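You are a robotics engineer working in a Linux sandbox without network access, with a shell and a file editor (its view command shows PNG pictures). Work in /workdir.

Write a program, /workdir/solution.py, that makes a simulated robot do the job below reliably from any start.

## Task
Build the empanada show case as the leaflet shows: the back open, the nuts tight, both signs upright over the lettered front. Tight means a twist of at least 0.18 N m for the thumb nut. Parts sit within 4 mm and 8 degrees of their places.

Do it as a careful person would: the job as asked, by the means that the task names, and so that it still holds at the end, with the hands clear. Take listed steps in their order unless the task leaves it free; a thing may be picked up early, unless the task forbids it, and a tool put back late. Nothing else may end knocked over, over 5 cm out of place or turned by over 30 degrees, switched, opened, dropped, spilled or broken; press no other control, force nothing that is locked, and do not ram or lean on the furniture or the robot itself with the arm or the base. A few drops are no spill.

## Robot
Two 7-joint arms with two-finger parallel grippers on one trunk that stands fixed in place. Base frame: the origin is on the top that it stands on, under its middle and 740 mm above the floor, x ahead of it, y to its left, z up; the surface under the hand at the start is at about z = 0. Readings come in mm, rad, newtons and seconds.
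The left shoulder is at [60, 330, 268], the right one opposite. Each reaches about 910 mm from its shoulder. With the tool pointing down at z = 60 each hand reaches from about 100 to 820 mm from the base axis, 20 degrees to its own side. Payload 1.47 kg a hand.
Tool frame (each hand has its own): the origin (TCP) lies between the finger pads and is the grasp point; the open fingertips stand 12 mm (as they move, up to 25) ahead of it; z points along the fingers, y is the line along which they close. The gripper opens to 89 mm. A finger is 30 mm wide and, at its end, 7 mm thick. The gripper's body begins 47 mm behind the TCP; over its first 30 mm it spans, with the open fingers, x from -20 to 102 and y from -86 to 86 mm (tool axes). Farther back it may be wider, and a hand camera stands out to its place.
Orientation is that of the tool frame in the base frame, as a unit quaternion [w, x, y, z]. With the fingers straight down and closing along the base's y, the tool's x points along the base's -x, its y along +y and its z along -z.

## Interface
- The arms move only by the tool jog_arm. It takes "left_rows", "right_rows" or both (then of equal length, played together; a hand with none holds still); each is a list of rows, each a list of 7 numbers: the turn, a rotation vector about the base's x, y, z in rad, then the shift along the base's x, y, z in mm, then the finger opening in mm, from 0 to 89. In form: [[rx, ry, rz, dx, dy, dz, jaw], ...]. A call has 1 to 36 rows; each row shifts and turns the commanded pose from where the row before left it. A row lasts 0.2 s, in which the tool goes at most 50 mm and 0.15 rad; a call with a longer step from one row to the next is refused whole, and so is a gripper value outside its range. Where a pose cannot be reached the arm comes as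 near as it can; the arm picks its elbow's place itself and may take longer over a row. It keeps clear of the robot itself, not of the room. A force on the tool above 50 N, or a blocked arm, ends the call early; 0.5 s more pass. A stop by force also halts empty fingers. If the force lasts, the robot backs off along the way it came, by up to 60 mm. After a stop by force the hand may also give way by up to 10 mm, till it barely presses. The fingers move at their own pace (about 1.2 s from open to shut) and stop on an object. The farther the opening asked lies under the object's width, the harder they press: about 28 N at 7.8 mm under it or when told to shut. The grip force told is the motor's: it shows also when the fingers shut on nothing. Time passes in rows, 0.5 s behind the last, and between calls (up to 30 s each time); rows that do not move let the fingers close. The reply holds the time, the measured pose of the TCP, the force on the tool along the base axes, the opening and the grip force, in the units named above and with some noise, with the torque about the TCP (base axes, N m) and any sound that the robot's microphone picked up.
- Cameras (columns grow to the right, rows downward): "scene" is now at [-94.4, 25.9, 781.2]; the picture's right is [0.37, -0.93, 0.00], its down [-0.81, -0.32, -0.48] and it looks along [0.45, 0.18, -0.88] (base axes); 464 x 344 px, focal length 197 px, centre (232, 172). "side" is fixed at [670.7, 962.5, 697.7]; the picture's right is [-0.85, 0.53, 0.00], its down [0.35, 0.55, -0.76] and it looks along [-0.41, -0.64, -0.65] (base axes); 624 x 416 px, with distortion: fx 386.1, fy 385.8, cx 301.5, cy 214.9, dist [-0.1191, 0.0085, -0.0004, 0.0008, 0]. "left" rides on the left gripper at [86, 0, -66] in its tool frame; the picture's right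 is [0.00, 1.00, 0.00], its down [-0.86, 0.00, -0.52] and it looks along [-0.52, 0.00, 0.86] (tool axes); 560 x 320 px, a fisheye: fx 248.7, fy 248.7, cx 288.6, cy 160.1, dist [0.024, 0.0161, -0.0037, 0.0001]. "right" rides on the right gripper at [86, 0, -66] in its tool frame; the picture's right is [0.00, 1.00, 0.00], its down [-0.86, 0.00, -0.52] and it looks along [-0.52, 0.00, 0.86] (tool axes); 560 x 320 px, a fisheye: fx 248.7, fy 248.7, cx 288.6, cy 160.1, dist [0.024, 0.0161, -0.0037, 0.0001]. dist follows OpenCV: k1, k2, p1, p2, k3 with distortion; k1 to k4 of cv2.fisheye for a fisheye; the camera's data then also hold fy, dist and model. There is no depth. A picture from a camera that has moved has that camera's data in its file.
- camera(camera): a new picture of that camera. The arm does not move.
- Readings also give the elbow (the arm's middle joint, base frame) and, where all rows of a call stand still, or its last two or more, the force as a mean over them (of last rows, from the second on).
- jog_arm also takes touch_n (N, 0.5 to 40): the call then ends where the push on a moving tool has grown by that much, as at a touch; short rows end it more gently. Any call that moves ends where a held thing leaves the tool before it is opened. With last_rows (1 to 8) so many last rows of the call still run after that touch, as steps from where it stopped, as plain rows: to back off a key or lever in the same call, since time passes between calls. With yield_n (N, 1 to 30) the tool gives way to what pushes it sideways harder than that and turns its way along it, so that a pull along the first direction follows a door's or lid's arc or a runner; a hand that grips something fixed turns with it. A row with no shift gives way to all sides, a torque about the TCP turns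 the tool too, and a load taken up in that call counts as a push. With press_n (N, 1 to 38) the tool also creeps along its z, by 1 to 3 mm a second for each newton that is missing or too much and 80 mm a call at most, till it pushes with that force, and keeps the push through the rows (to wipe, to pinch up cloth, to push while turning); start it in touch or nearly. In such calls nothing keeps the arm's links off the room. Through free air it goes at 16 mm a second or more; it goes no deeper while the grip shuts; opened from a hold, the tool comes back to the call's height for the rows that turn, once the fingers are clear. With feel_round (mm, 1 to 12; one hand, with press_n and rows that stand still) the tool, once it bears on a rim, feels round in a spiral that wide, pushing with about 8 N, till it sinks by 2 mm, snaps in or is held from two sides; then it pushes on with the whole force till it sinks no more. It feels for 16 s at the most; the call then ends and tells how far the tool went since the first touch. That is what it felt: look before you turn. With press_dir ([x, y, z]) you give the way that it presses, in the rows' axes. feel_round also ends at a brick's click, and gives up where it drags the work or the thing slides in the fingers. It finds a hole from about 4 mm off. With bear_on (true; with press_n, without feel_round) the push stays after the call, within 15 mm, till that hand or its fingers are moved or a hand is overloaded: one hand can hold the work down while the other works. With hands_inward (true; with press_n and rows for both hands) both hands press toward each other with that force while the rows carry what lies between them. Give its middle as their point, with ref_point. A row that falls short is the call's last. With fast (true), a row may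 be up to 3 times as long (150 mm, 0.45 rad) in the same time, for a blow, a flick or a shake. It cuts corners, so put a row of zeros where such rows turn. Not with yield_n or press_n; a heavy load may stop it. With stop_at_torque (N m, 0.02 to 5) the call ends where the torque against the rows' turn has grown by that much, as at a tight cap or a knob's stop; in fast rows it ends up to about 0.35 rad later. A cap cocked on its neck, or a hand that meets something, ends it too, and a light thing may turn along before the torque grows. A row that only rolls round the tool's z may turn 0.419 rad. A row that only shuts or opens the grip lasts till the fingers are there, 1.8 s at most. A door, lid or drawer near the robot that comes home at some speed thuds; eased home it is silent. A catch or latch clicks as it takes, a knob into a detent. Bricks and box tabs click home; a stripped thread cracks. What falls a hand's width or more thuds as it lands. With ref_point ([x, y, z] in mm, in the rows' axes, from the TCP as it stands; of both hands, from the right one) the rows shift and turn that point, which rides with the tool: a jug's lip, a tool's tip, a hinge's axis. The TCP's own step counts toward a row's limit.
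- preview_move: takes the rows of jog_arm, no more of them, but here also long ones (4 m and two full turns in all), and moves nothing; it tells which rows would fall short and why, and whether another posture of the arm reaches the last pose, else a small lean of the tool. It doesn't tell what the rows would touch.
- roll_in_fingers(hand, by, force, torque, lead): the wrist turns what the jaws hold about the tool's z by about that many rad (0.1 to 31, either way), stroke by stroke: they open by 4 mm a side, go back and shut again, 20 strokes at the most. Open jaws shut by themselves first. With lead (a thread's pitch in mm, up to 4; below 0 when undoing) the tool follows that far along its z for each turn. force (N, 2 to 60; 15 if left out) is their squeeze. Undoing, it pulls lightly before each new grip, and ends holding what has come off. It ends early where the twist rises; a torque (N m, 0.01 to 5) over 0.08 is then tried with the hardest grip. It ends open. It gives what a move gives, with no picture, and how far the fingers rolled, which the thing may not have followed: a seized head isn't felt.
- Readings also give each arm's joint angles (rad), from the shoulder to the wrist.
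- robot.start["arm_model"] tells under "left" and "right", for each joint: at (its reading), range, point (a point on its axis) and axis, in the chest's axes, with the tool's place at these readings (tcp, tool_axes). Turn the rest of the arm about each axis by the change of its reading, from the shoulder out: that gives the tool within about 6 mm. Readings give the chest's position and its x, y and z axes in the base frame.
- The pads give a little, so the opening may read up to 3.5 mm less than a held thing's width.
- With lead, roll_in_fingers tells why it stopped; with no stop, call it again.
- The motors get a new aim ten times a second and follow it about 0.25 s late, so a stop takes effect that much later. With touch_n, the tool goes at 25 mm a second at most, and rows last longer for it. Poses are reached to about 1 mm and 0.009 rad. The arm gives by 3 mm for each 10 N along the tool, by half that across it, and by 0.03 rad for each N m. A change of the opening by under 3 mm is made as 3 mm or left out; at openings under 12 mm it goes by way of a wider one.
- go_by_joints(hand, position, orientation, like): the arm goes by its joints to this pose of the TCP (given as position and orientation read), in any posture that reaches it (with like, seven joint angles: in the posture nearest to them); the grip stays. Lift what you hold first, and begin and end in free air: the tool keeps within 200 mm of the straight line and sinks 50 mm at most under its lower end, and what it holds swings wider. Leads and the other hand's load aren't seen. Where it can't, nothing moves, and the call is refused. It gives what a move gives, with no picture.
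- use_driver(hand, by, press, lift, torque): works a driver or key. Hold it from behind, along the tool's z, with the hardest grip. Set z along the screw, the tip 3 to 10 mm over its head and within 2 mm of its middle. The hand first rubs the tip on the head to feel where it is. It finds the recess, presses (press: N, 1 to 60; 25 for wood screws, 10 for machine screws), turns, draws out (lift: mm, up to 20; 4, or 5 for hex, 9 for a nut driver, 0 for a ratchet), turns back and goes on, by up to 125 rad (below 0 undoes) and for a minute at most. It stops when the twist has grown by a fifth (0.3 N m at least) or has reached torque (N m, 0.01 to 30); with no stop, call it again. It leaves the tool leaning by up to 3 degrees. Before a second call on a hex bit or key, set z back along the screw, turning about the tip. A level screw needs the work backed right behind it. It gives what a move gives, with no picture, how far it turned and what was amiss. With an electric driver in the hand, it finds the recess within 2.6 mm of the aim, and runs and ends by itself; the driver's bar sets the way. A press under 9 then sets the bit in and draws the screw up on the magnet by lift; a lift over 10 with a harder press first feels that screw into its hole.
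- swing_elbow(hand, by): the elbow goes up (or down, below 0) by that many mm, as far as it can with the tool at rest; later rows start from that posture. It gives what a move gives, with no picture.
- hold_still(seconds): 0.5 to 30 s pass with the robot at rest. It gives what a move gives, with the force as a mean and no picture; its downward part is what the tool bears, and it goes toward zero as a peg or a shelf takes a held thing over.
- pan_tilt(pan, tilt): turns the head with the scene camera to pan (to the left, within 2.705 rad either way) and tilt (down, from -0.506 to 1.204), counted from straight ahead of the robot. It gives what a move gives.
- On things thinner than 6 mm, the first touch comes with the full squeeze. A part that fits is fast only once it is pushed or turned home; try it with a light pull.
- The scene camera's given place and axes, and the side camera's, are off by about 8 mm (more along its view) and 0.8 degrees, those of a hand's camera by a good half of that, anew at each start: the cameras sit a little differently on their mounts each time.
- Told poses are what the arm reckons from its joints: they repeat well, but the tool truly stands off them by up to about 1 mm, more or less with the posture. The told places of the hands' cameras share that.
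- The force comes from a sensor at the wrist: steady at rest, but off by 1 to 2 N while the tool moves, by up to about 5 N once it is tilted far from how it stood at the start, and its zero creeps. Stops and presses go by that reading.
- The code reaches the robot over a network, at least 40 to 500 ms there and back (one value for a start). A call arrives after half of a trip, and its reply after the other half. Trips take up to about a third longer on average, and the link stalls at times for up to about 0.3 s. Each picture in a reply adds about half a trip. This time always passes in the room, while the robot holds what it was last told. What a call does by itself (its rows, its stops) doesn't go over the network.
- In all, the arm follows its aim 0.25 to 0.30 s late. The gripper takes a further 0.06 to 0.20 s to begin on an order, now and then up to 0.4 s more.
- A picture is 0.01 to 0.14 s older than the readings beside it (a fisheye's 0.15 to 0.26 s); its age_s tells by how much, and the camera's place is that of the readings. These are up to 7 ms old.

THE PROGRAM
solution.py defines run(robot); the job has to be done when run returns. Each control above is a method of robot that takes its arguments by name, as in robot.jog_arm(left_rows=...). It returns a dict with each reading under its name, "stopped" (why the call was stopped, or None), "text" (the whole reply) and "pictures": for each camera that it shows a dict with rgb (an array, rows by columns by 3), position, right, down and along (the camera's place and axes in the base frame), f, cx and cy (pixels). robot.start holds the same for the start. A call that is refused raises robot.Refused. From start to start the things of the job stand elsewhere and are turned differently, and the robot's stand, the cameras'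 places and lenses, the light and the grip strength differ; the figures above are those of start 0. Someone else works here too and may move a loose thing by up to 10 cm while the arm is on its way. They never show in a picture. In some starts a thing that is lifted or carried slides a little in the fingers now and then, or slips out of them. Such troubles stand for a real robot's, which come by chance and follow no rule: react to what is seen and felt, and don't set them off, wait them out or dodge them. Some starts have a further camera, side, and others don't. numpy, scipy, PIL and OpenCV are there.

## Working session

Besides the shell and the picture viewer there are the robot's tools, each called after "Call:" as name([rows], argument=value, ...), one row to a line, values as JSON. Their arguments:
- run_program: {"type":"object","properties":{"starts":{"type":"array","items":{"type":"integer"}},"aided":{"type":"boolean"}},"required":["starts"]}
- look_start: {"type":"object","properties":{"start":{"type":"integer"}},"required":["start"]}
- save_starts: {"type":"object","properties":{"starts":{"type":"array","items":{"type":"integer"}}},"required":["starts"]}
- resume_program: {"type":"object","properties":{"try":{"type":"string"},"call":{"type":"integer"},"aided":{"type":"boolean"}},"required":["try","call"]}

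Start 0 reads:
time: 0.0
left_position: [350.6, 534.5, 358.7]
left_orientation: [0.0, 0.0, 1.0, 0.0]
left_ft_force: [0.0, 0.0, 0.0]
left_torque: [0.0, 0.0, 0.0]
left_width: 88.8
left_gripper_force: 0.1
left_joint angles: [-0.688, -0.41, 0.058, 2.065, 0.023, 1.487, 2.505]
left_elbow: [9.1, 283.8, 558.0]
right_position: [454.2, 91.2, 253.4]
right_orientation: [0.001, 0.001, 1.0, 0.0]
right_ft_force: [0.0, 0.0, 0.0]
right_torque: [0.0, 0.0, 0.0]
right_width: 88.8
right_gripper_force: 0.1
right_joint angles: [0.749, 0.353, 0.086, 1.513, -0.031, 1.276, -2.3]
right_elbow: [167.0, -223.9, 525.3]
chest position: [0.1, -0.1, 268.0]
chest axes: [[1.0, -0.0004, 0.0], [0.0004, 1.0, 0.0], [0.0, 0.0, 1.0]]
head pan, tilt: [0.375, 1.065]
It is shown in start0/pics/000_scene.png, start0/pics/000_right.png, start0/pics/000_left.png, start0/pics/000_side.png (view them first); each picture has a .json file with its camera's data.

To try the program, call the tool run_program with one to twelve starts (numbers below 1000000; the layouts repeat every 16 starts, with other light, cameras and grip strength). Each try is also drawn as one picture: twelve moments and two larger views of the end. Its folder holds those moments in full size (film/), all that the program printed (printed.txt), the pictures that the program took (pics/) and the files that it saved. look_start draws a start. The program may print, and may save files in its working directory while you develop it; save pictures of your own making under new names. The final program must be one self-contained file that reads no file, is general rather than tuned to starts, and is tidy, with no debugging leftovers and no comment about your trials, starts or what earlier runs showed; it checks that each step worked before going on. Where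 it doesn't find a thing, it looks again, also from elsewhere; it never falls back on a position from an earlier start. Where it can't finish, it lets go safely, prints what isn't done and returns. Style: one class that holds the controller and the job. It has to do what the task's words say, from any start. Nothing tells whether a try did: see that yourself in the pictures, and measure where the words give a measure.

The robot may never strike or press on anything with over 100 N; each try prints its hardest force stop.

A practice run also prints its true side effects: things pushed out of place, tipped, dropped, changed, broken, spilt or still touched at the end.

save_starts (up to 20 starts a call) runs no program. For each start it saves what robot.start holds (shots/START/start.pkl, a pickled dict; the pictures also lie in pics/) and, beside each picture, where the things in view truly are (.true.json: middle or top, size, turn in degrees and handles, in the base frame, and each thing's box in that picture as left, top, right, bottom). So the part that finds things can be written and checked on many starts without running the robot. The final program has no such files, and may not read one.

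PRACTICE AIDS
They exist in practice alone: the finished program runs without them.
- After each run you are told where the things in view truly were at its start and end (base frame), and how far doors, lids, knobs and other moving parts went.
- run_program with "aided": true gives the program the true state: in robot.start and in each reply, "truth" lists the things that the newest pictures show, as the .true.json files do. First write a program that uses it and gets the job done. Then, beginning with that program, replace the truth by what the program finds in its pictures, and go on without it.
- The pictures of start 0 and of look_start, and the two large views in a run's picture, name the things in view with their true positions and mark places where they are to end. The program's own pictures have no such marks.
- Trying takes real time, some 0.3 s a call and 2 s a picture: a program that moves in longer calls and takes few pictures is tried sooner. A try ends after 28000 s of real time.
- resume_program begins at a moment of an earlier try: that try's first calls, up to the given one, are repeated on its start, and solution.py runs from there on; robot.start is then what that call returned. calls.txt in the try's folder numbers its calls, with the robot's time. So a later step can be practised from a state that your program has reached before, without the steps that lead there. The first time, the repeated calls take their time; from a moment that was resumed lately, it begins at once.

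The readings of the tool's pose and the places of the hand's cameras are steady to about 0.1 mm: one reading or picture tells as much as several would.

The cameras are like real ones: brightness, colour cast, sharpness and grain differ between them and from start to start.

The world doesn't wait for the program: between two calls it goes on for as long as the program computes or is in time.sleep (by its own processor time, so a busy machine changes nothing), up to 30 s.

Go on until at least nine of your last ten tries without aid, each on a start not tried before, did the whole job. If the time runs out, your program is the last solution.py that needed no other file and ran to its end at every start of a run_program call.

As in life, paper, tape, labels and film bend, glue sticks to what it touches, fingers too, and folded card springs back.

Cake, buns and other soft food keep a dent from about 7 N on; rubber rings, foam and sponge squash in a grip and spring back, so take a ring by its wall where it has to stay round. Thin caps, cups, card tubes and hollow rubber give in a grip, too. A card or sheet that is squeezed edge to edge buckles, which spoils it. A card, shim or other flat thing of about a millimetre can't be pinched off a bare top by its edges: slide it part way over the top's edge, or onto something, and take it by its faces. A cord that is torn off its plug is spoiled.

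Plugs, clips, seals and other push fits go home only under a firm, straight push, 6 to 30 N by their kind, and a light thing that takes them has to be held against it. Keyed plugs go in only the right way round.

```bash
cd /workdir && ls -laR . | head -50 && cat start0/pics/*.json && nproc && free -g && python3 -c "import cv2, scipy, numpy; print(cv2.__version__, scipy.__version__, numpy.__version__)"
```

```text
.:
total 16
drwxr-xr-x  4 agent agent 4096 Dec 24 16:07 .
drwxr-xr-x 22 root  root  4096 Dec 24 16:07 ..
drwxr-xr-x  2 agent agent 4096 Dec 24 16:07 pics
drwxr-xr-x  3 agent agent 4096 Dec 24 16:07 start0

./pics:
total 8
drwxr-xr-x 2 agent agent 4096 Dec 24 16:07 .
drwxr-xr-x 4 agent agent 4096 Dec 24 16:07 ..

./start0:
total 12
drwxr-xr-x 3 agent agent 4096 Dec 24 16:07 .
drwxr-xr-x 4 agent agent 4096 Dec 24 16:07 ..
drwxr-xr-x 2 agent agent 4096 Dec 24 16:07 pics

./start0/pics:
total 1204
drwxr-xr-x 2 agent agent   4096 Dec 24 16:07 .
drwxr-xr-x 3 agent agent   4096 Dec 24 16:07 ..
-rw-r--r-- 1 agent agent    269 Jan  1  1970 000_left.json
-rw-r--r-- 1 agent agent 298944 Jan  1  1970 000_left.png
-rw-r--r-- 1 agent agent    266 Jan  1  1970 000_right.json
-rw-r--r-- 1 agent agent 239383 Jan  1  1970 000_right.png
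-rw-r--r-- 1 agent agent    191 Jan  1  1970 000_scene.json
-rw-r--r-- 1 agent agent 256994 Jan  1  1970 000_scene.png
-rw-r--r-- 1 agent agent    274 Jan  1  1970 000_side.json
-rw-r--r-- 1 agent agent 408486 Jan  1  1970 000_side.png
{"position": [263.5, 534.7, 424.7], "right": [0.0016, 1.0, -0.0006], "down": [0.8551, -0.0011, 0.5185], "along": [0.5185, -0.0013, -0.8551], "f": 248.7, "cx": 288.6, "cy": 160.1, "fy": 248.7, "dist": [0.024, 0.0161, -0.0037, 0.0001], "model": "fisheye", "age_s": 0.238}{"position": [367.1, 91.8, 318.8], "right": [0.0034, 1.0, 0.0003], "down": [0.8545, -0.003, 0.5195], "along": [0.5195, -0.0015, -0.8545], "f": 248.7, "cx": 288.6, "cy": 160.1, "fy": 248.7, "dist": [0.024, 0.0161, -0.0037, 0.0001], "model": "fisheye", "age_s": 0.215}{"position": [-94.4, 25.9, 781.2], "right": [0.3658, -0.9307, 0.0], "down": [-0.8144, -0.32, -0.4841], "along": [0.4506, 0.1771, -0.875], "f": 196.8, "cx": 232.0, "cy": 172.0, "age_s": 0.108}{"position": [670.7, 962.5, 697.7], "right": [-0.8462, 0.5329, 0.0], "down": [0.3453, 0.5484, -0.7616], "along": [-0.4058, -0.6444, -0.6481], "f": 386.1, "cx": 301.5, "cy": 214.9, "fy": 385.8, "dist": [-0.1191, 0.0085, -0.0004, 0.0008, 0], "model": "radial", "age_s": 0.118}2
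               total        used        free      shared  buff/cache   available
Mem:               3           0           3           0           0           3
Swap:              0           0           0
4.12.0 1.16.1 2.3.5
```

View /workdir/start0/pics/000_scene.png

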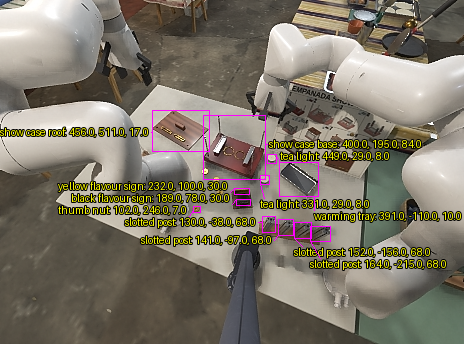

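View /workdir/start0/pics/000_right.png

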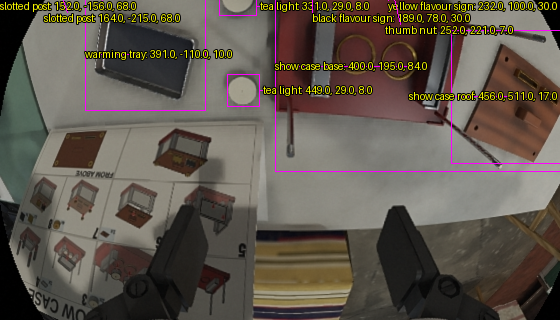

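View /workdir/start0/pics/000_left.png

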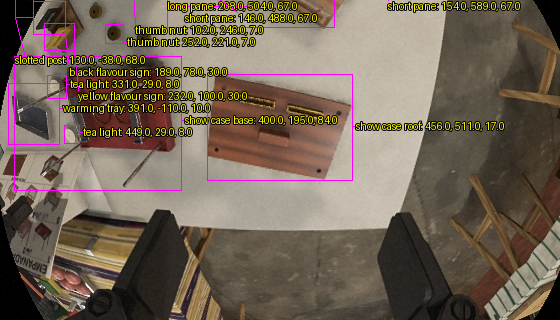

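View /workdir/start0/pics/000_side.png

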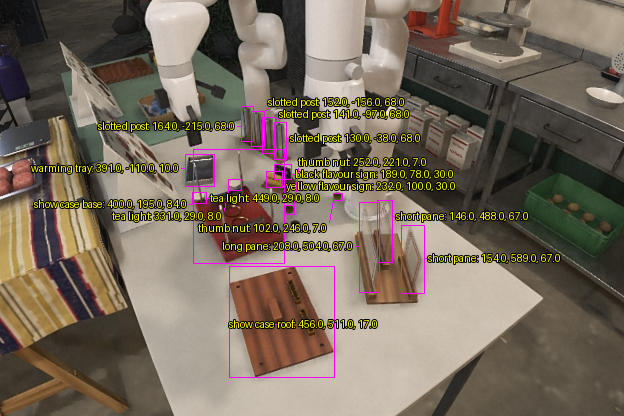

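Call:
save_starts(starts=[0,1,2,3,4,5,6,7,8,9,10,11,12,13,14,15])

```text
shots/0: start.pkl, pics/000_scene.true.json, pics/000_right.true.json, pics/000_left.true.json, pics/000_side.true.json
shots/1: start.pkl, pics/000_scene.true.json, pics/000_right.true.json, pics/000_left.true.json, pics/000_side.true.json
shots/2: start.pkl, pics/000_scene.true.json, pics/000_right.true.json, pics/000_left.true.json, pics/000_side.true.json
shots/3: start.pkl, pics/000_scene.true.json, pics/000_right.true.json, pics/000_left.true.json, pics/000_side.true.json
shots/4: start.pkl, pics/000_scene.true.json, pics/000_right.true.json, pics/000_left.true.json, pics/000_side.true.json
shots/5: start.pkl, pics/000_scene.true.json, pics/000_right.true.json, pics/000_left.true.json, pics/000_side.true.json
shots/6: start.pkl, pics/000_scene.true.json, pics/000_right.true.json, pics/000_left.true.json, pics/000_side.true.json
shots/7: start.pkl, pics/000_scene.true.json, pics/000_right.true.json, pics/000_left.true.json, pics/000_side.true.json
shots/8: start.pkl, pics/000_scene.true.json, pics/000_right.true.json, pics/000_left.true.json, pics/000_side.true.json
shots/9: start.pkl, pics/000_scene.true.json, pics/000_right.true.json, pics/000_left.true.json, pics/000_side.true.json
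shots/10: start.pkl, pics/000_scene.true.json, pics/000_right.true.json, pics/000_left.true.json, pics/000_side.true.json
shots/11: start.pkl, pics/000_scene.true.json, pics/000_right.true.json, pics/000_left.true.json, pics/000_side.true.json
shots/12: start.pkl, pics/000_scene.true.json, pics/000_right.true.json, pics/000_left.true.json, pics/000_side.true.json
shots/13: start.pkl, pics/000_scene.true.json, pics/000_right.true.json, pics/000_left.true.json, pics/000_side.true.json
shots/14: start.pkl, pics/000_scene.true.json, pics/000_right.true.json, pics/000_left.true.json, pics/000_side.true.json
shots/15: start.pkl, pics/000_scene.true.json, pics/000_right.true.json, pics/000_left.true.json, pics/000_side.true.json
```

```bash
cd /workdir && ls -la shots/0 shots/0/pics && cat shots/0/pics/000_side.true.json && python3 -c "
import pickle,pprint
s=pickle.load(open('shots/0/start.pkl','rb'))
for k,v in s.items():
    if k=='pictures':
        for c,p in v.items(): print(c,{a:(b if a!='rgb' else b.shape) for a,b in p.items()})
    else: print(k, v)
"
```

```text
shots/0:
total 2296
drwxr-xr-x  3 agent agent    4096 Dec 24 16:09 .
drwxr-xr-x 18 agent agent    4096 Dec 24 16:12 ..
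drwxr-xr-x  2 agent agent    4096 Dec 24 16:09 pics
-rw-r--r--  1 agent agent 2338210 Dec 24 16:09 start.pkl

shots/0/pics:
total 1192
drwxr-xr-x 2 agent agent   4096 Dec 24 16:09 .
drwxr-xr-x 3 agent agent   4096 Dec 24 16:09 ..
-rw-r--r-- 1 agent agent    269 Jan  1  1970 000_left.json
-rw-r--r-- 1 agent agent 293125 Jan  1  1970 000_left.png
-rw-r--r-- 1 agent agent   2604 Jan  1  1970 000_left.true.json
-rw-r--r-- 1 agent agent    266 Jan  1  1970 000_right.json
-rw-r--r-- 1 agent agent 234647 Jan  1  1970 000_right.png
-rw-r--r-- 1 agent agent   2541 Jan  1  1970 000_right.true.json
-rw-r--r-- 1 agent agent    191 Jan  1  1970 000_scene.json
-rw-r--r-- 1 agent agent 242870 Jan  1  1970 000_scene.png
-rw-r--r-- 1 agent agent   2603 Jan  1  1970 000_scene.true.json
-rw-r--r-- 1 agent agent    274 Jan  1  1970 000_side.json
-rw-r--r-- 1 agent agent 397910 Jan  1  1970 000_side.png
-rw-r--r-- 1 agent agent   2719 Jan  1  1970 000_side.true.json
{"time_s": 0.0, "things": [{"name": "show case base", "centre": [400.0, 195.0, 84.0], "size": [240.0, 160.0, 167.0], "yaw": -93.0, "tilt": 0, "foot_top_z": [0.0, 167.0], "box": [193, 149, 284, 263]}, {"name": "tea light", "centre": [331.0, 29.0, 8.0], "size": [38.0, 38.0, 16.0], "yaw": -100.0, "tilt": 0, "foot_top_z": [0.0, 16.0], "box": [228, 179, 241, 190]}, {"name": "tea light", "centre": [449.0, 29.0, 8.0], "size": [38.0, 38.0, 16.0], "yaw": -87.0, "tilt": 0, "foot_top_z": [0.0, 16.0], "box": [192, 192, 206, 203]}, {"name": "warming tray", "centre": [391.0, -110.0, 10.0], "size": [150.0, 85.0, 20.0], "yaw": -112.0, "tilt": 0, "foot_top_z": [0.0, 20.0], "box": [185, 154, 214, 186]}, {"name": "slotted post", "centre": [130.0, -38.0, 68.0], "size": [24.0, 24.0, 120.0], "yaw": -79.0, "tilt": 0, "foot_top_z": [8.0, 128.0], "box":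 [274, 122, 286, 159]}, {"name": "slotted post", "centre": [141.0, -97.0, 68.0], "size": [24.0, 24.0, 120.0], "yaw": -79.0, "tilt": 0, "foot_top_z": [8.0, 128.0], "box": [262, 117, 275, 153]}, {"name": "slotted post", "centre": [152.0, -156.0, 68.0], "size": [24.0, 24.0, 120.0], "yaw": -79.0, "tilt": 0, "foot_top_z": [8.0, 128.0], "box": [251, 111, 264, 146]}, {"name": "slotted post", "centre": [164.0, -215.0, 68.0], "size": [24.0, 24.0, 120.0], "yaw": -79.0, "tilt": 0, "foot_top_z": [8.0, 128.0], "box": [241, 106, 253, 141]}, {"name": "long pane", "centre": [208.0, 504.0, 67.0], "size": [189.0, 4.0, 118.0], "yaw": -121.0, "tilt": 0, "foot_top_z": [8.0, 126.0], "box": [359, 202, 379, 292]}, {"name": "short pane", "centre": [146.0, 488.0, 67.0], "size": [109.0, 4.0, 118.0], "yaw": -121.0, "tilt": 0, "foot_top_z": [8.0, 126.0], "box": [377, 200, 392, 262]}, {"name": "short pane", "centre": [154.0, 589.0, 67.0], "size": [109.0, 4.0, 118.0], "yaw": -121.0, "tilt": 0, "foot_top_z": [8.0, 126.0], "box": [401, 225, 424, 293]}, {"name": "show case roof", "centre": [456.0, 511.0, 17.0], "size": [240.0, 160.0, 34.0], "yaw": -103.0, "tilt": 0, "foot_top_z": [0.0, 34.0], "box": [229, 266, 334, 377]}, {"name": "black flavour sign", "centre": [189.0, 78.0, 30.0], "size": [56.0, 6.0, 44.0], "yaw": -63.0, "tilt": 0, "foot_top_z": [8.0, 52.0], "box": [274, 164, 291, 179]}, {"name": "yellow flavour sign", "centre": [232.0, 100.0, 30.0], "size": [56.0, 6.0, 44.0], "yaw": -63.0, "tilt": 0, "foot_top_z": [8.0, 52.0], "box": [266, 171, 282, 187]}, {"name": "thumb nut", "centre": [102.0, 246.0, 7.0], "size": [26.0, 26.0, 13.0], "yaw": -112.0, "tilt": 0, "foot_top_z": [0.0, 13.0], "box": [333, 193, 342, 200]}, {"name": "thumb nut", "centre": [252.0, 221.0, 7.0], "size": [26.0, 26.0, 13.0], "yaw":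 -89.0, "tilt": 0, "foot_top_z": [0.0, 13.0], "box": [285, 205, 294, 214]}]}stopped None
text time: 0.0
left_position: [350.6, 534.5, 358.7]
left_orientation: [0.0, 0.0, 1.0, 0.0]
left_ft_force: [0.0, 0.0, 0.0]
left_torque: [0.0, 0.0, 0.0]
left_width: 88.8
left_gripper_force: 0.1
left_joint angles: [-0.688, -0.41, 0.058, 2.065, 0.023, 1.487, 2.505]
left_elbow: [9.1, 283.8, 558.0]
right_position: [454.2, 91.2, 253.4]
right_orientation: [0.001, 0.001, 1.0, 0.0]
right_ft_force: [0.0, 0.0, 0.0]
right_torque: [0.0, 0.0, 0.0]
right_width: 88.8
right_gripper_force: 0.1
right_joint angles: [0.749, 0.353, 0.086, 1.513, -0.031, 1.276, -2.3]
right_elbow: [167.0, -223.9, 525.3]
chest position: [0.1, -0.1, 268.0]
chest axes: [[1.0, -0.0004, 0.0], [0.0004, 1.0, 0.0], [0.0, 0.0, 1.0]]
head pan, tilt: [0.375, 1.065]
time 0.0
left_position [350.6, 534.5, 358.7]
left_orientation [0.0, 0.0, 1.0, 0.0]
left_ft_force [0.0, 0.0, 0.0]
left_torque [0.0, 0.0, 0.0]
left_width 88.8
left_gripper_force 0.1
left_joint angles [-0.688, -0.41, 0.058, 2.065, 0.023, 1.487, 2.505]
left_elbow [9.1, 283.8, 558.0]
right_position [454.2, 91.2, 253.4]
right_orientation [0.001, 0.001, 1.0, 0.0]
right_ft_force [0.0, 0.0, 0.0]
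right_torque [0.0, 0.0, 0.0]
right_width 88.8
right_gripper_force 0.1
right_joint angles [0.749, 0.353, 0.086, 1.513, -0.031, 1.276, -2.3]
right_elbow [167.0, -223.9, 525.3]
chest position [0.1, -0.1, 268.0]
chest axes [[1.0, -0.0004, 0.0], [0.0004, 1.0, 0.0], [0.0, 0.0, 1.0]]
head pan, tilt [0.375, 1.065]
scene {'position': array([-94.4,  25.9, 781.2]), 'right': array([ 0.3658, -0.9307,  0.    ]), 'down': array([-0.8144, -0.32  , -0.4841]), 'along': array([ 0.4506,  0.1771, -0.875 ]), 'f': 196.8, 'cx': 232.0, 'cy': 172.0, 'age_s': 0.108, 'rgb': (344, 464, 3)}
right {'position': array([367.1,  91.8, 318.8]), 'right': array([3.4e-03, 1.0e+00, 3.0e-04]), 'down': array([ 0.8545, -0.003 ,  0.5195]), 'along': array([ 0.5195, -0.0015, -0.8545]), 'f': 248.7, 'cx': 288.6, 'cy': 160.1, 'fy': 248.7, 'dist': array([ 0.024 ,  0.0161, -0.0037,  0.0001]), 'model': 'fisheye', 'age_s': 0.215, 'rgb': (320, 560, 3)}
left {'position': array([263.5, 534.7, 424.7]), 'right': array([ 1.6e-03,  1.0e+00, -6.0e-04]), 'down': array([ 0.8551, -0.0011,  0.5185]), 'along': array([ 0.5185, -0.0013, -0.8551]), 'f': 248.7, 'cx': 288.6, 'cy': 160.1, 'fy': 248.7, 'dist': array([ 0.024 ,  0.0161, -0.0037,  0.0001]), 'model': 'fisheye', 'age_s': 0.238, 'rgb': (320, 560, 3)}
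side {'position': array([670.7, 962.5, 697.7]), 'right': array([-0.8462,  0.5329,  0.    ]), 'down': array([ 0.3453,  0.5484, -0.7616]), 'along': array([-0.4058, -0.6444, -0.6481]), 'f': 386.1, 'cx': 301.5, 'cy': 214.9, 'fy': 385.8, 'dist': array([-0.1191,  0.0085, -0.0004,  0.0008,  0.    ]), 'model': 'radial', 'age_s': 0.118, 'rgb': (416, 624, 3)}
arm_model {'left': {'at': [-0.68766, -0.41033, 0.05725, 2.06542, 0.02339, 1.48632, 2.5042], 'range': [[-3.05433, 3.05433], [-2.02458, 2.05949], [-3.05433, 3.05433], [-0.05236, 3.15905], [-3.05433, 3.05433], [-1.65806, 3.10669], [-3.05433, 3.05433]], 'point': [[60.0, 330.0, 0.0], [60.0, 330.0, 0.0], [-30.3, 255.8, 268.7], [8.7, 284.0, 289.6], [289.4, 489.5, 337.7], [289.4, 489.5, 337.7], [350.5, 534.7, 240.7]], 'axis': [[0.0, 0.0, -1.0], [-0.6348, 0.7727, 0.0], [0.3082, 0.2532, -0.917], [-0.5932, 0.8048, 0.0228], [-0.8009, -0.5927, 0.0849], [-0.5949, 0.8038, -0.0005], [0.0001, 0.0007, 1.0]], 'slides': [False, False, False, False, False, False, False], 'tcp': [350.5, 534.6, 90.9], 'tool_axes': [[-1.0, 0.0001, 0.0001], [0.0001, 1.0, -0.0007], [-0.0001, -0.0007, -1.0]]}, 'right': {'at': [0.7491, 0.35273, 0.0857, 1.5125, -0.03176, 1.27671, -2.30087], 'range': [[-3.05433, 3.05433], [-2.02458, 2.05949], [-3.05433, 3.05433], [-0.05236, 3.15905], [-3.05433, 3.05433], [-1.65806, 3.10669], [-3.05433, 3.05433]], 'point': [[60.0, -330.0, 0.0], [60.0, -330.0, 0.0], [134.1, -261.1, 275.0], [167.0, -224.3, 256.9], [403.0, 34.5, 232.1], [403.0, 34.5, 232.1], [453.9, 91.1, 135.2]], 'axis': [[0.0, 0.0, 1.0], [-0.681, 0.7323, 0.0], [0.253, 0.2353, 0.9384], [-0.7373, 0.6749, 0.0296], [0.64, 0.7119, -0.289], [-0.7438, 0.6684, -0.0008], [0.0012, 0.0002, -1.0]], 'slides': [False, False, False, False, False, False, False], 'tcp': [454.1, 91.1, -14.6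], 'tool_axes': [[-1.0, 0.0019, -0.0012], [0.0019, 1.0, 0.0002], [0.0012, 0.0002, -1.0]]}}
```

```bash
cd /workdir && mkdir -p v && cat > mont.py <<'E'
import sys, cv2, numpy as np
def mont(paths, out, cols=2, scale=1.0):
    ims=[cv2.imread(p) for p in paths]
    ims=[cv2.resize(i,None,fx=scale,fy=scale,interpolation=cv2.INTER_CUBIC) for i in ims]
    h=max(i.shape[0] for i in ims); w=max(i.shape[1] for i in ims)
    rows=(len(ims)+cols-1)//cols
    M=np.zeros((rows*h,cols*w,3),np.uint8)
    for k,i in enumerate(ims):
        M[(k//cols)*h:(k//cols)*h+i.shape[0],(k%cols)*w:(k%cols)*w+i.shape[1]]=i
    cv2.imwrite(out,M)
if __name__=='__main__':
    mont(sys.argv[4:],sys.argv[1],int(sys.argv[2]),float(sys.argv[3]))
E
python3 mont.py v/a.png 1 3 shots/0/pics/000_right.png
python3 mont.py v/b.png 1 2.6 shots/0/pics/000_side.png
python3 mont.py v/c.png 4 1 $(for i in $(seq 0 15); do echo shots/$i/pics/000_scene.png; done)
python3 - <<'E'
import json,glob,pickle
for i in range(16):
    T={}
    for f in glob.glob(f'shots/{i}/pics/*.true.json'):
        for t in json.load(open(f))['things']:
            T[(t['name'],tuple(t['centre']))]=t
    s=pickle.load(open(f'shots/{i}/start.pkl','rb'))
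    print(i, s['left_position'], s['right_position'], s['head pan, tilt'], s['chest position'])
    print('   ', '; '.join(f"{k[0].replace('show case ','').replace('flavour ','').replace('slotted ','')} {int(k[1][0])},{int(k[1][1])},{int(t['yaw'])}" for k,t in sorted(T.items())))
E
```

```text
0 [350.6, 534.5, 358.7] [454.2, 91.2, 253.4] [0.375, 1.065] [0.1, -0.1, 268.0]
    black sign 189,78,-63; long pane 208,504,-121; short pane 146,488,-121; short pane 154,589,-121; base 400,195,-93; roof 456,511,-103; post 130,-38,-79; post 141,-97,-79; post 152,-156,-79; post 164,-215,-79; tea light 331,29,-100; tea light 449,29,-87; thumb nut 102,246,-112; thumb nut 252,221,-89; warming tray 391,-110,-112; yellow sign 232,100,-63Traceback (most recent call last):
  File "<stdin>", line 8, in <module>
KeyError: 'head pan, tilt'
```

View /workdir/v/a.png

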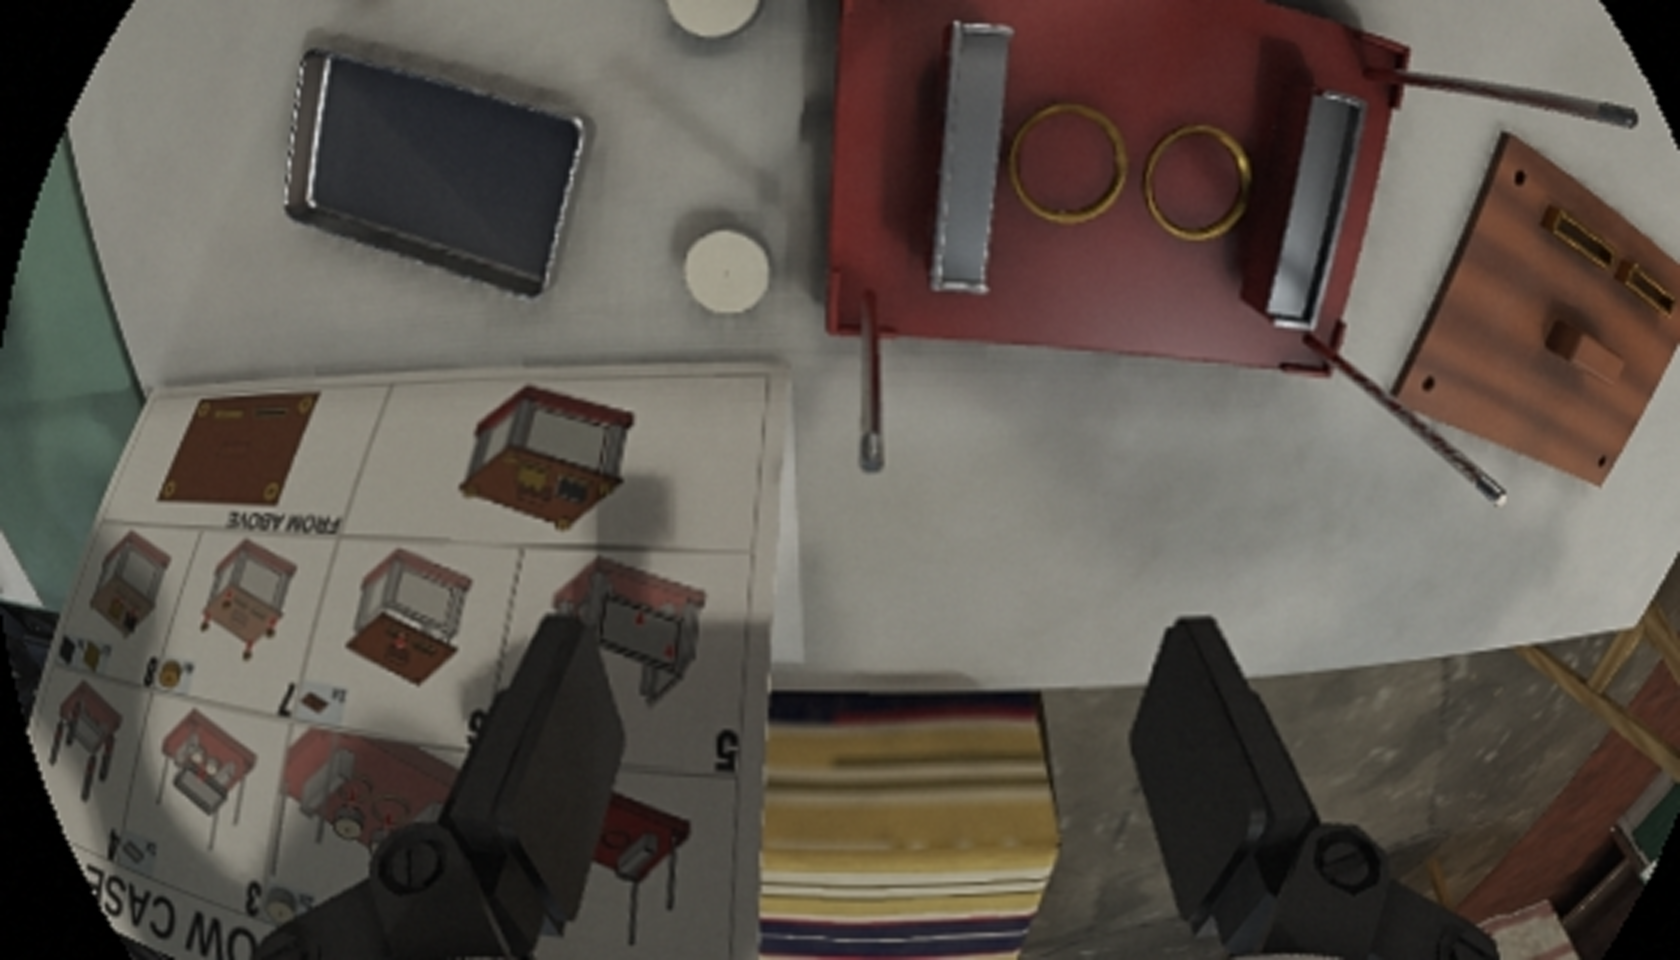

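View /workdir/v/b.png

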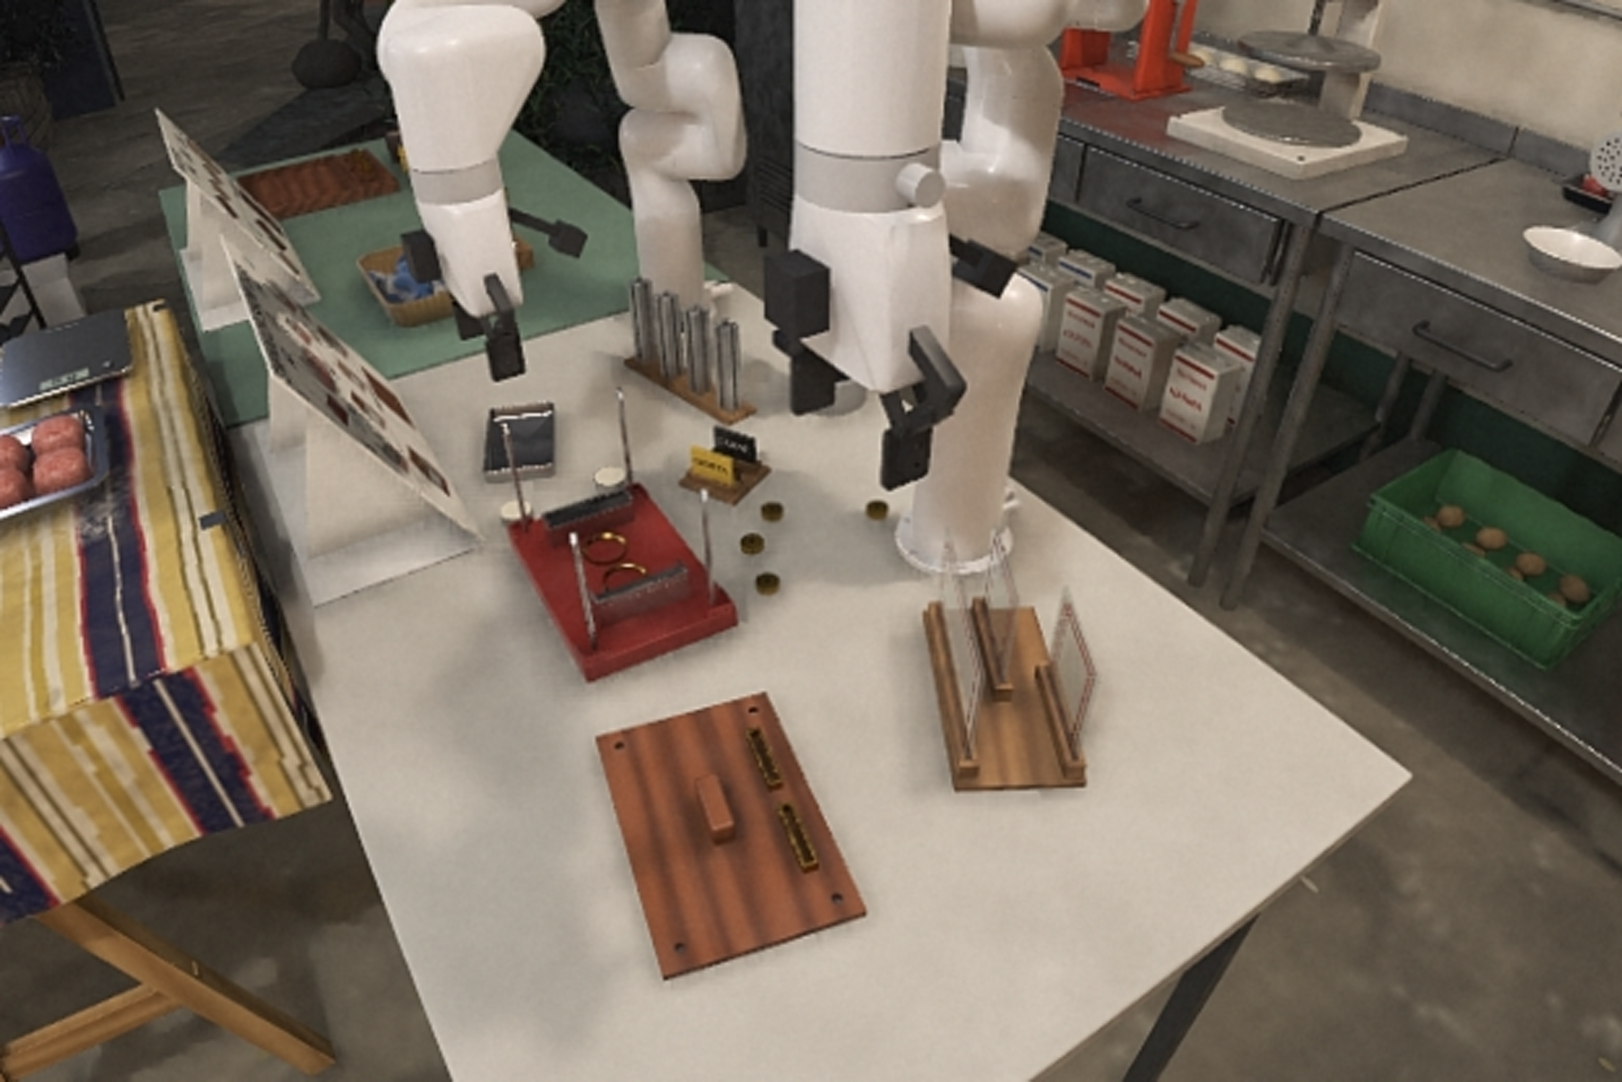

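View /workdir/v/c.png

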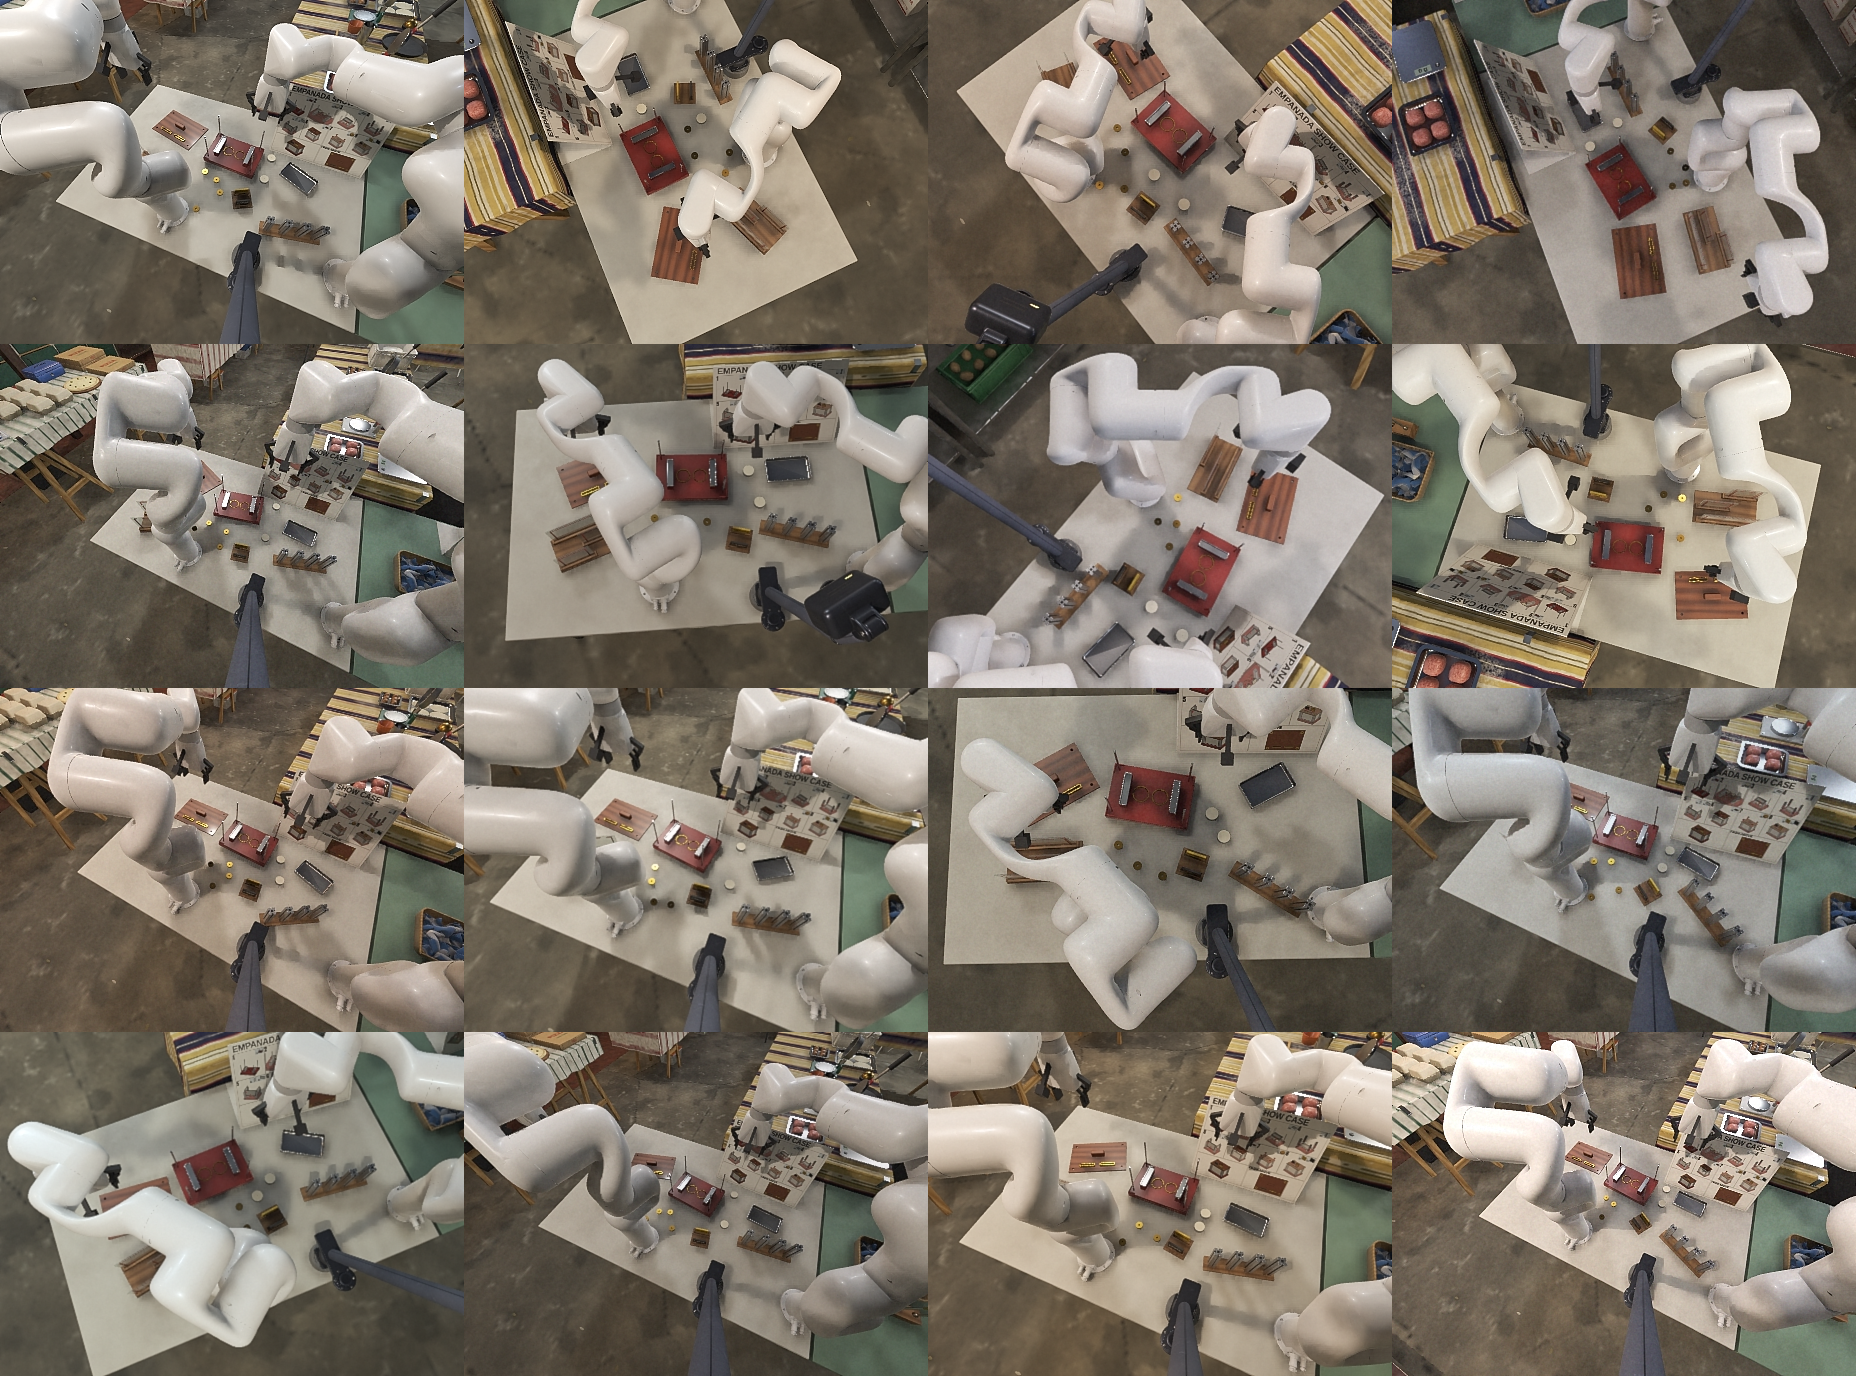

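```bash
cd /workdir && python3 - <<'E'
import json,glob,pickle
for i in range(16):
    T={}
    for f in glob.glob(f'shots/{i}/pics/*.true.json'):
        for t in json.load(open(f))['things']:
            T[(t['name'],tuple(t['centre']))]=t
    s=pickle.load(open(f'shots/{i}/start.pkl','rb'))
    print(i, s['left_position'], s['right_position'], s.get('head pan, tilt'), s['chest position'], s['pictures']['scene']['position'], s['pictures']['left']['f'],s['pictures']['left']['rgb'].shape, s['arm_model']['left']['point'][0],s['arm_model']['right']['point'][0])
    print('   ', '; '.join(f"{k[0].replace('show case ','').replace('flavour ','').replace('slotted ','').replace('thumb ','').replace('warming ','').replace(' light','').replace(' pane','').replace(' sign','')} {int(k[1][0])},{int(k[1][1])},{int(t['yaw'])}" for k,t in sorted(T.items())))
E
```

```text
0 [350.6, 534.5, 358.7] [454.2, 91.2, 253.4] [0.375, 1.065] [0.1, -0.1, 268.0] [-94.4  25.9 781.2] 248.7 (320, 560, 3) [60.0, 330.0, 0.0] [60.0, -330.0, 0.0]
    black 189,78,-63; long 208,504,-121; short 146,488,-121; short 154,589,-121; base 400,195,-93; roof 456,511,-103; post 130,-38,-79; post 141,-97,-79; post 152,-156,-79; post 164,-215,-79; tea 331,29,-100; tea 449,29,-87; nut 102,246,-112; nut 252,221,-89; tray 391,-110,-112; yellow 232,100,-63
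1 [388.8, 509.2, 282.7] [460.6, 43.1, 252.2] None [0.2, 0.1, 268.1] [ 416.9  602.3 1513.3] 248.7 (320, 560, 3) [60.0, 330.0, 0.0] [60.0, -330.0, 0.0]
    black 192,32,-113; long 233,557,-69; short 133,566,-69; short 207,499,-69; base 408,194,-88; roof 448,516,-124; post 89,-89,-90; post 89,-29,-90; post 89,31,-90; post 89,91,-90; tea 199,137,-112; tea 381,16,-93; nut 160,291,-99; nut 205,353,-90; tray 361,-121,-92; yellow 237,13,-113
2 [416.4, 450.6, 281.8] [463.1, 3.7, 290.4] None [-0.1, -0.1, 268.1] [  86.5  -48.8 1516.8] 248.7 (320, 560, 3) [60.0, 330.0, 0.0] [60.0, -330.0, 0.0]
    black 133,99,-78; long 241,539,-108; short 168,609,-108; short 184,510,-108; base 390,235,-84; roof 444,520,-97; post 181,-189,-93; post 184,-129,-93; post 187,-69,-93; post 189,-9,-93; tea 250,164,-72; tea 263,29,-104; nut 94,250,-89; nut 256,362,-75; tray 375,-147,-57; yellow 179,109,-78
3 [186.7, 709.8, 357.5] [390.5, 31.0, 295.6] None [-0.1, -0.1, 268.1] [ 475.8  551.1 1505.5] 248.7 (320, 560, 3) [60.0, 330.0, 0.0] [60.0, -330.0, 0.0]
    black 130,95,-67; long 221,528,-99; short 139,586,-99; short 169,490,-99; base 374,225,-81; roof 425,509,-105; post 217,-14,-88; post 219,-74,-88; post 220,-134,-88; post 222,-194,-88; tea 297,13,-105; tea 426,59,-94; nut 135,270,-103; nut 157,322,-100; tray 394,-77,-86; yellow 174,114,-67
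4 [430.1, 475.2, 295.0] [388.7, 46.8, 352.2] [0.421, 1.03] [-0.1, -0.0, 268.1] [-93.2  29.9 783.7] 248.7 (320, 560, 3) [60.0, 330.0, 0.0] [60.0, -330.0, 0.0]
    black 134,104,-79; long 195,554,-64; short 94,554,-64; short 174,494,-64; base 388,212,-80; roof 501,510,-119; post 195,-62,-75; post 210,-120,-75; post 225,-178,-75; post 240,-236,-75; tea 274,28,-95; tea 468,32,-98; nut 181,366,-85; nut 237,314,-78; tray 364,-116,-96; yellow 181,113,-79
5 [423.8, 495.2, 350.5] [388.7, 48.3, 351.1] None [0.1, 0.0, 268.0] [-188.3  245.2 1483.6] 248.7 (320, 560, 3) [60.0, 330.0, 0.0] [60.0, -330.0, 0.0]
    black 165,70,-105; long 251,569,-70; short 151,581,-70; short 224,512,-70; base 413,204,-93; roof 449,522,-70; post 171,-206,-106; post 188,-148,-106; post 204,-90,-106; post 221,-33,-106; tea 310,-16,-100; tea 425,9,-87; nut 194,358,-111; nut 279,335,-103; tray 421,-125,-89; yellow 212,57,-105
6 [345.8, 468.4, 349.8] [462.8, 0.7, 277.9] None [-0.0, 0.1, 267.9] [ 351.2   50.9 1181.5] 248.7 (320, 560, 3) [60.0, 330.0, 0.0] [60.0, -330.0, 0.0]
    black 182,61,-84; long 254,547,-79; short 157,575,-79; short 218,495,-79; base 376,225,-81; roof 423,542,-70; post 109,-161,-93; post 113,-101,-93; post 116,-41,-93; post 119,18,-93; tea 317,41,-80; tea 443,30,-82; nut 170,375,-75; nut 221,300,-99; tray 291,-137,-97; yellow 229,66,-84
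7 [404.9, 497.2, 298.5] [387.4, 57.8, 313.8] None [-0.0, -0.0, 268.2] [ 441.4  231.  1196.7] 248.7 (320, 560, 3) [60.0, 330.0, 0.0] [60.0, -330.0, 0.0]
    black 196,71,-87; long 217,520,-81; short 120,550,-81; short 179,468,-81; base 392,220,-80; roof 471,535,-73; post 118,-200,-93; post 121,-140,-93; post 125,-80,-93; post 128,-20,-93; tea 326,-6,-98; tea 420,23,-78; nut 175,358,-86; nut 313,387,-122; tray 425,-137,-80; yellow 244,74,-87
8 [433.3, 469.3, 270.3] [390.8, 29.7, 297.1] [0.48, 1.063] [-0.1, -0.0, 268.0] [-97.2  32.7 781.4] 248.7 (320, 560, 3) [60.0, 330.0, 0.0] [60.0, -330.0, 0.0]
    black 180,91,-83; long 254,542,-97; short 170,597,-97; short 204,502,-97; base 414,203,-92; roof 455,498,-91; post 123,-12,-58; post 154,-63,-58; post 186,-114,-58; post 218,-165,-58; tea 299,2,-80; tea 398,35,-62; nut 229,304,-60; nut 267,228,-79; tray 385,-123,-109; yellow 228,97,-83
9 [408.8, 438.5, 341.5] [455.4, 82.2, 286.9] [0.36, 1.031] [-0.0, 0.1, 268.0] [-91.7  25.7 783.5] 248.7 (320, 560, 3) [60.0, 330.0, 0.0] [60.0, -330.0, 0.0]
    black 184,102,-85; long 234,547,-65; short 133,551,-65; short 211,487,-65; base 399,227,-100; roof 443,542,-96; post 176,-55,-78; post 188,-114,-78; post 200,-173,-78; post 212,-231,-78; tea 288,12,-91; tea 471,15,-75; nut 127,250,-74; nut 258,308,-60; tray 416,-127,-59; yellow 232,107,-85
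10 [287.9, 415.2, 303.9] [462.6, 1.0, 269.7] None [0.0, 0.0, 268.1] [  43.4  145.  1173.3] 248.7 (320, 560, 3) [60.0, 330.0, 0.0] [60.0, -330.0, 0.0]
    black 168,60,-109; long 250,479,-88; short 159,521,-88; short 207,432,-88; base 390,171,-101; roof 439,464,-61; post 68,-233,-123; post 100,-183,-123; post 133,-133,-123; post 166,-83,-123; tea 270,-39,-85; tea 339,-7,-66; nut 178,289,-111; nut 251,265,-94; tray 421,-172,-63; yellow 214,45,-109
11 [392.5, 506.4, 297.3] [387.2, 60.7, 345.2] [0.4, 1.105] [0.2, 0.0, 267.8] [-97.8  26.3 778.5] 248.7 (320, 560, 3) [60.0, 330.0, 0.0] [60.0, -330.0, 0.0]
    black 141,74,-128; long 201,524,-99; short 118,582,-99; short 150,487,-99; base 358,229,-88; roof 459,507,-93; post 108,-224,-125; post 142,-175,-125; post 176,-125,-125; post 210,-76,-125; tea 271,40,-80; tea 355,36,-94; nut 62,245,-99; nut 197,300,-88; tray 342,-82,-102; yellow 179,45,-128
12 [351.7, 536.0, 359.5] [390.5, 30.2, 310.3] None [0.0, -0.1, 268.0] [  14.9  316.3 1152.9] 248.7 (320, 560, 3) [60.0, 330.0, 0.0] [60.0, -330.0, 0.0]
    black 154,107,-83; long 222,521,-79; short 125,549,-79; short 186,468,-79; base 404,237,-88; roof 384,515,-95; post 197,-223,-96; post 203,-163,-96; post 210,-104,-96; post 216,-44,-96; tea 270,126,-109; tea 312,62,-85; nut 194,355,-118; nut 259,196,-83; tray 388,-97,-120; yellow 202,112,-83
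13 [186.0, 710.1, 339.3] [495.3, 46.3, 263.6] [0.405, 1.047] [-0.1, -0.0, 268.0] [-93.9  28.5 782.5] 248.7 (320, 560, 3) [60.0, 330.0, 0.0] [60.0, -330.0, 0.0]
    black 140,100,-79; long 285,581,-88; short 194,624,-88; short 242,535,-88; base 369,212,-98; roof 444,514,-75; post 221,-75,-85; post 226,-135,-85; post 231,-195,-85; post 237,-255,-85; tea 266,29,-97; tea 440,36,-90; nut 147,373,-71; nut 205,336,-68; tray 369,-135,-97; yellow 187,110,-79
14 [407.1, 527.5, 321.6] [491.4, 21.3, 253.8] [0.393, 1.038] [-0.1, 0.1, 268.0] [-92.9  27.7 783.2] 248.7 (320, 560, 3) [60.0, 330.0, 0.0] [60.0, -330.0, 0.0]
    black 173,84,-99; long 227,537,-88; short 135,579,-88; short 183,491,-88; base 396,210,-91; roof 450,537,-65; post 173,-43,-77; post 187,-101,-77; post 200,-160,-77; post 214,-218,-77; tea 287,32,-79; tea 347,27,-97; nut 133,265,-51; nut 257,370,-104; tray 377,-118,-97; yellow 221,76,-99
15 [425.6, 478.8, 258.7] [461.9, 29.5, 317.6] [0.44, 1.087] [-0.1, 0.1, 267.7] [-97.7  29.3 779.6] 248.7 (320, 560, 3) [60.0, 330.0, 0.0] [60.0, -330.0, 0.0]
    black 196,102,-122; long 237,524,-108; short 165,595,-108; short 180,496,-108; base 399,220,-96; roof 470,523,-92; post 131,-206,-115; post 156,-152,-115; post 182,-97,-115; post 207,-43,-115; tea 357,32,-100; tea 446,40,-88; nut 218,366,-122; nut 252,247,-115; tray 414,-92,-95; yellow 237,77,-122
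```

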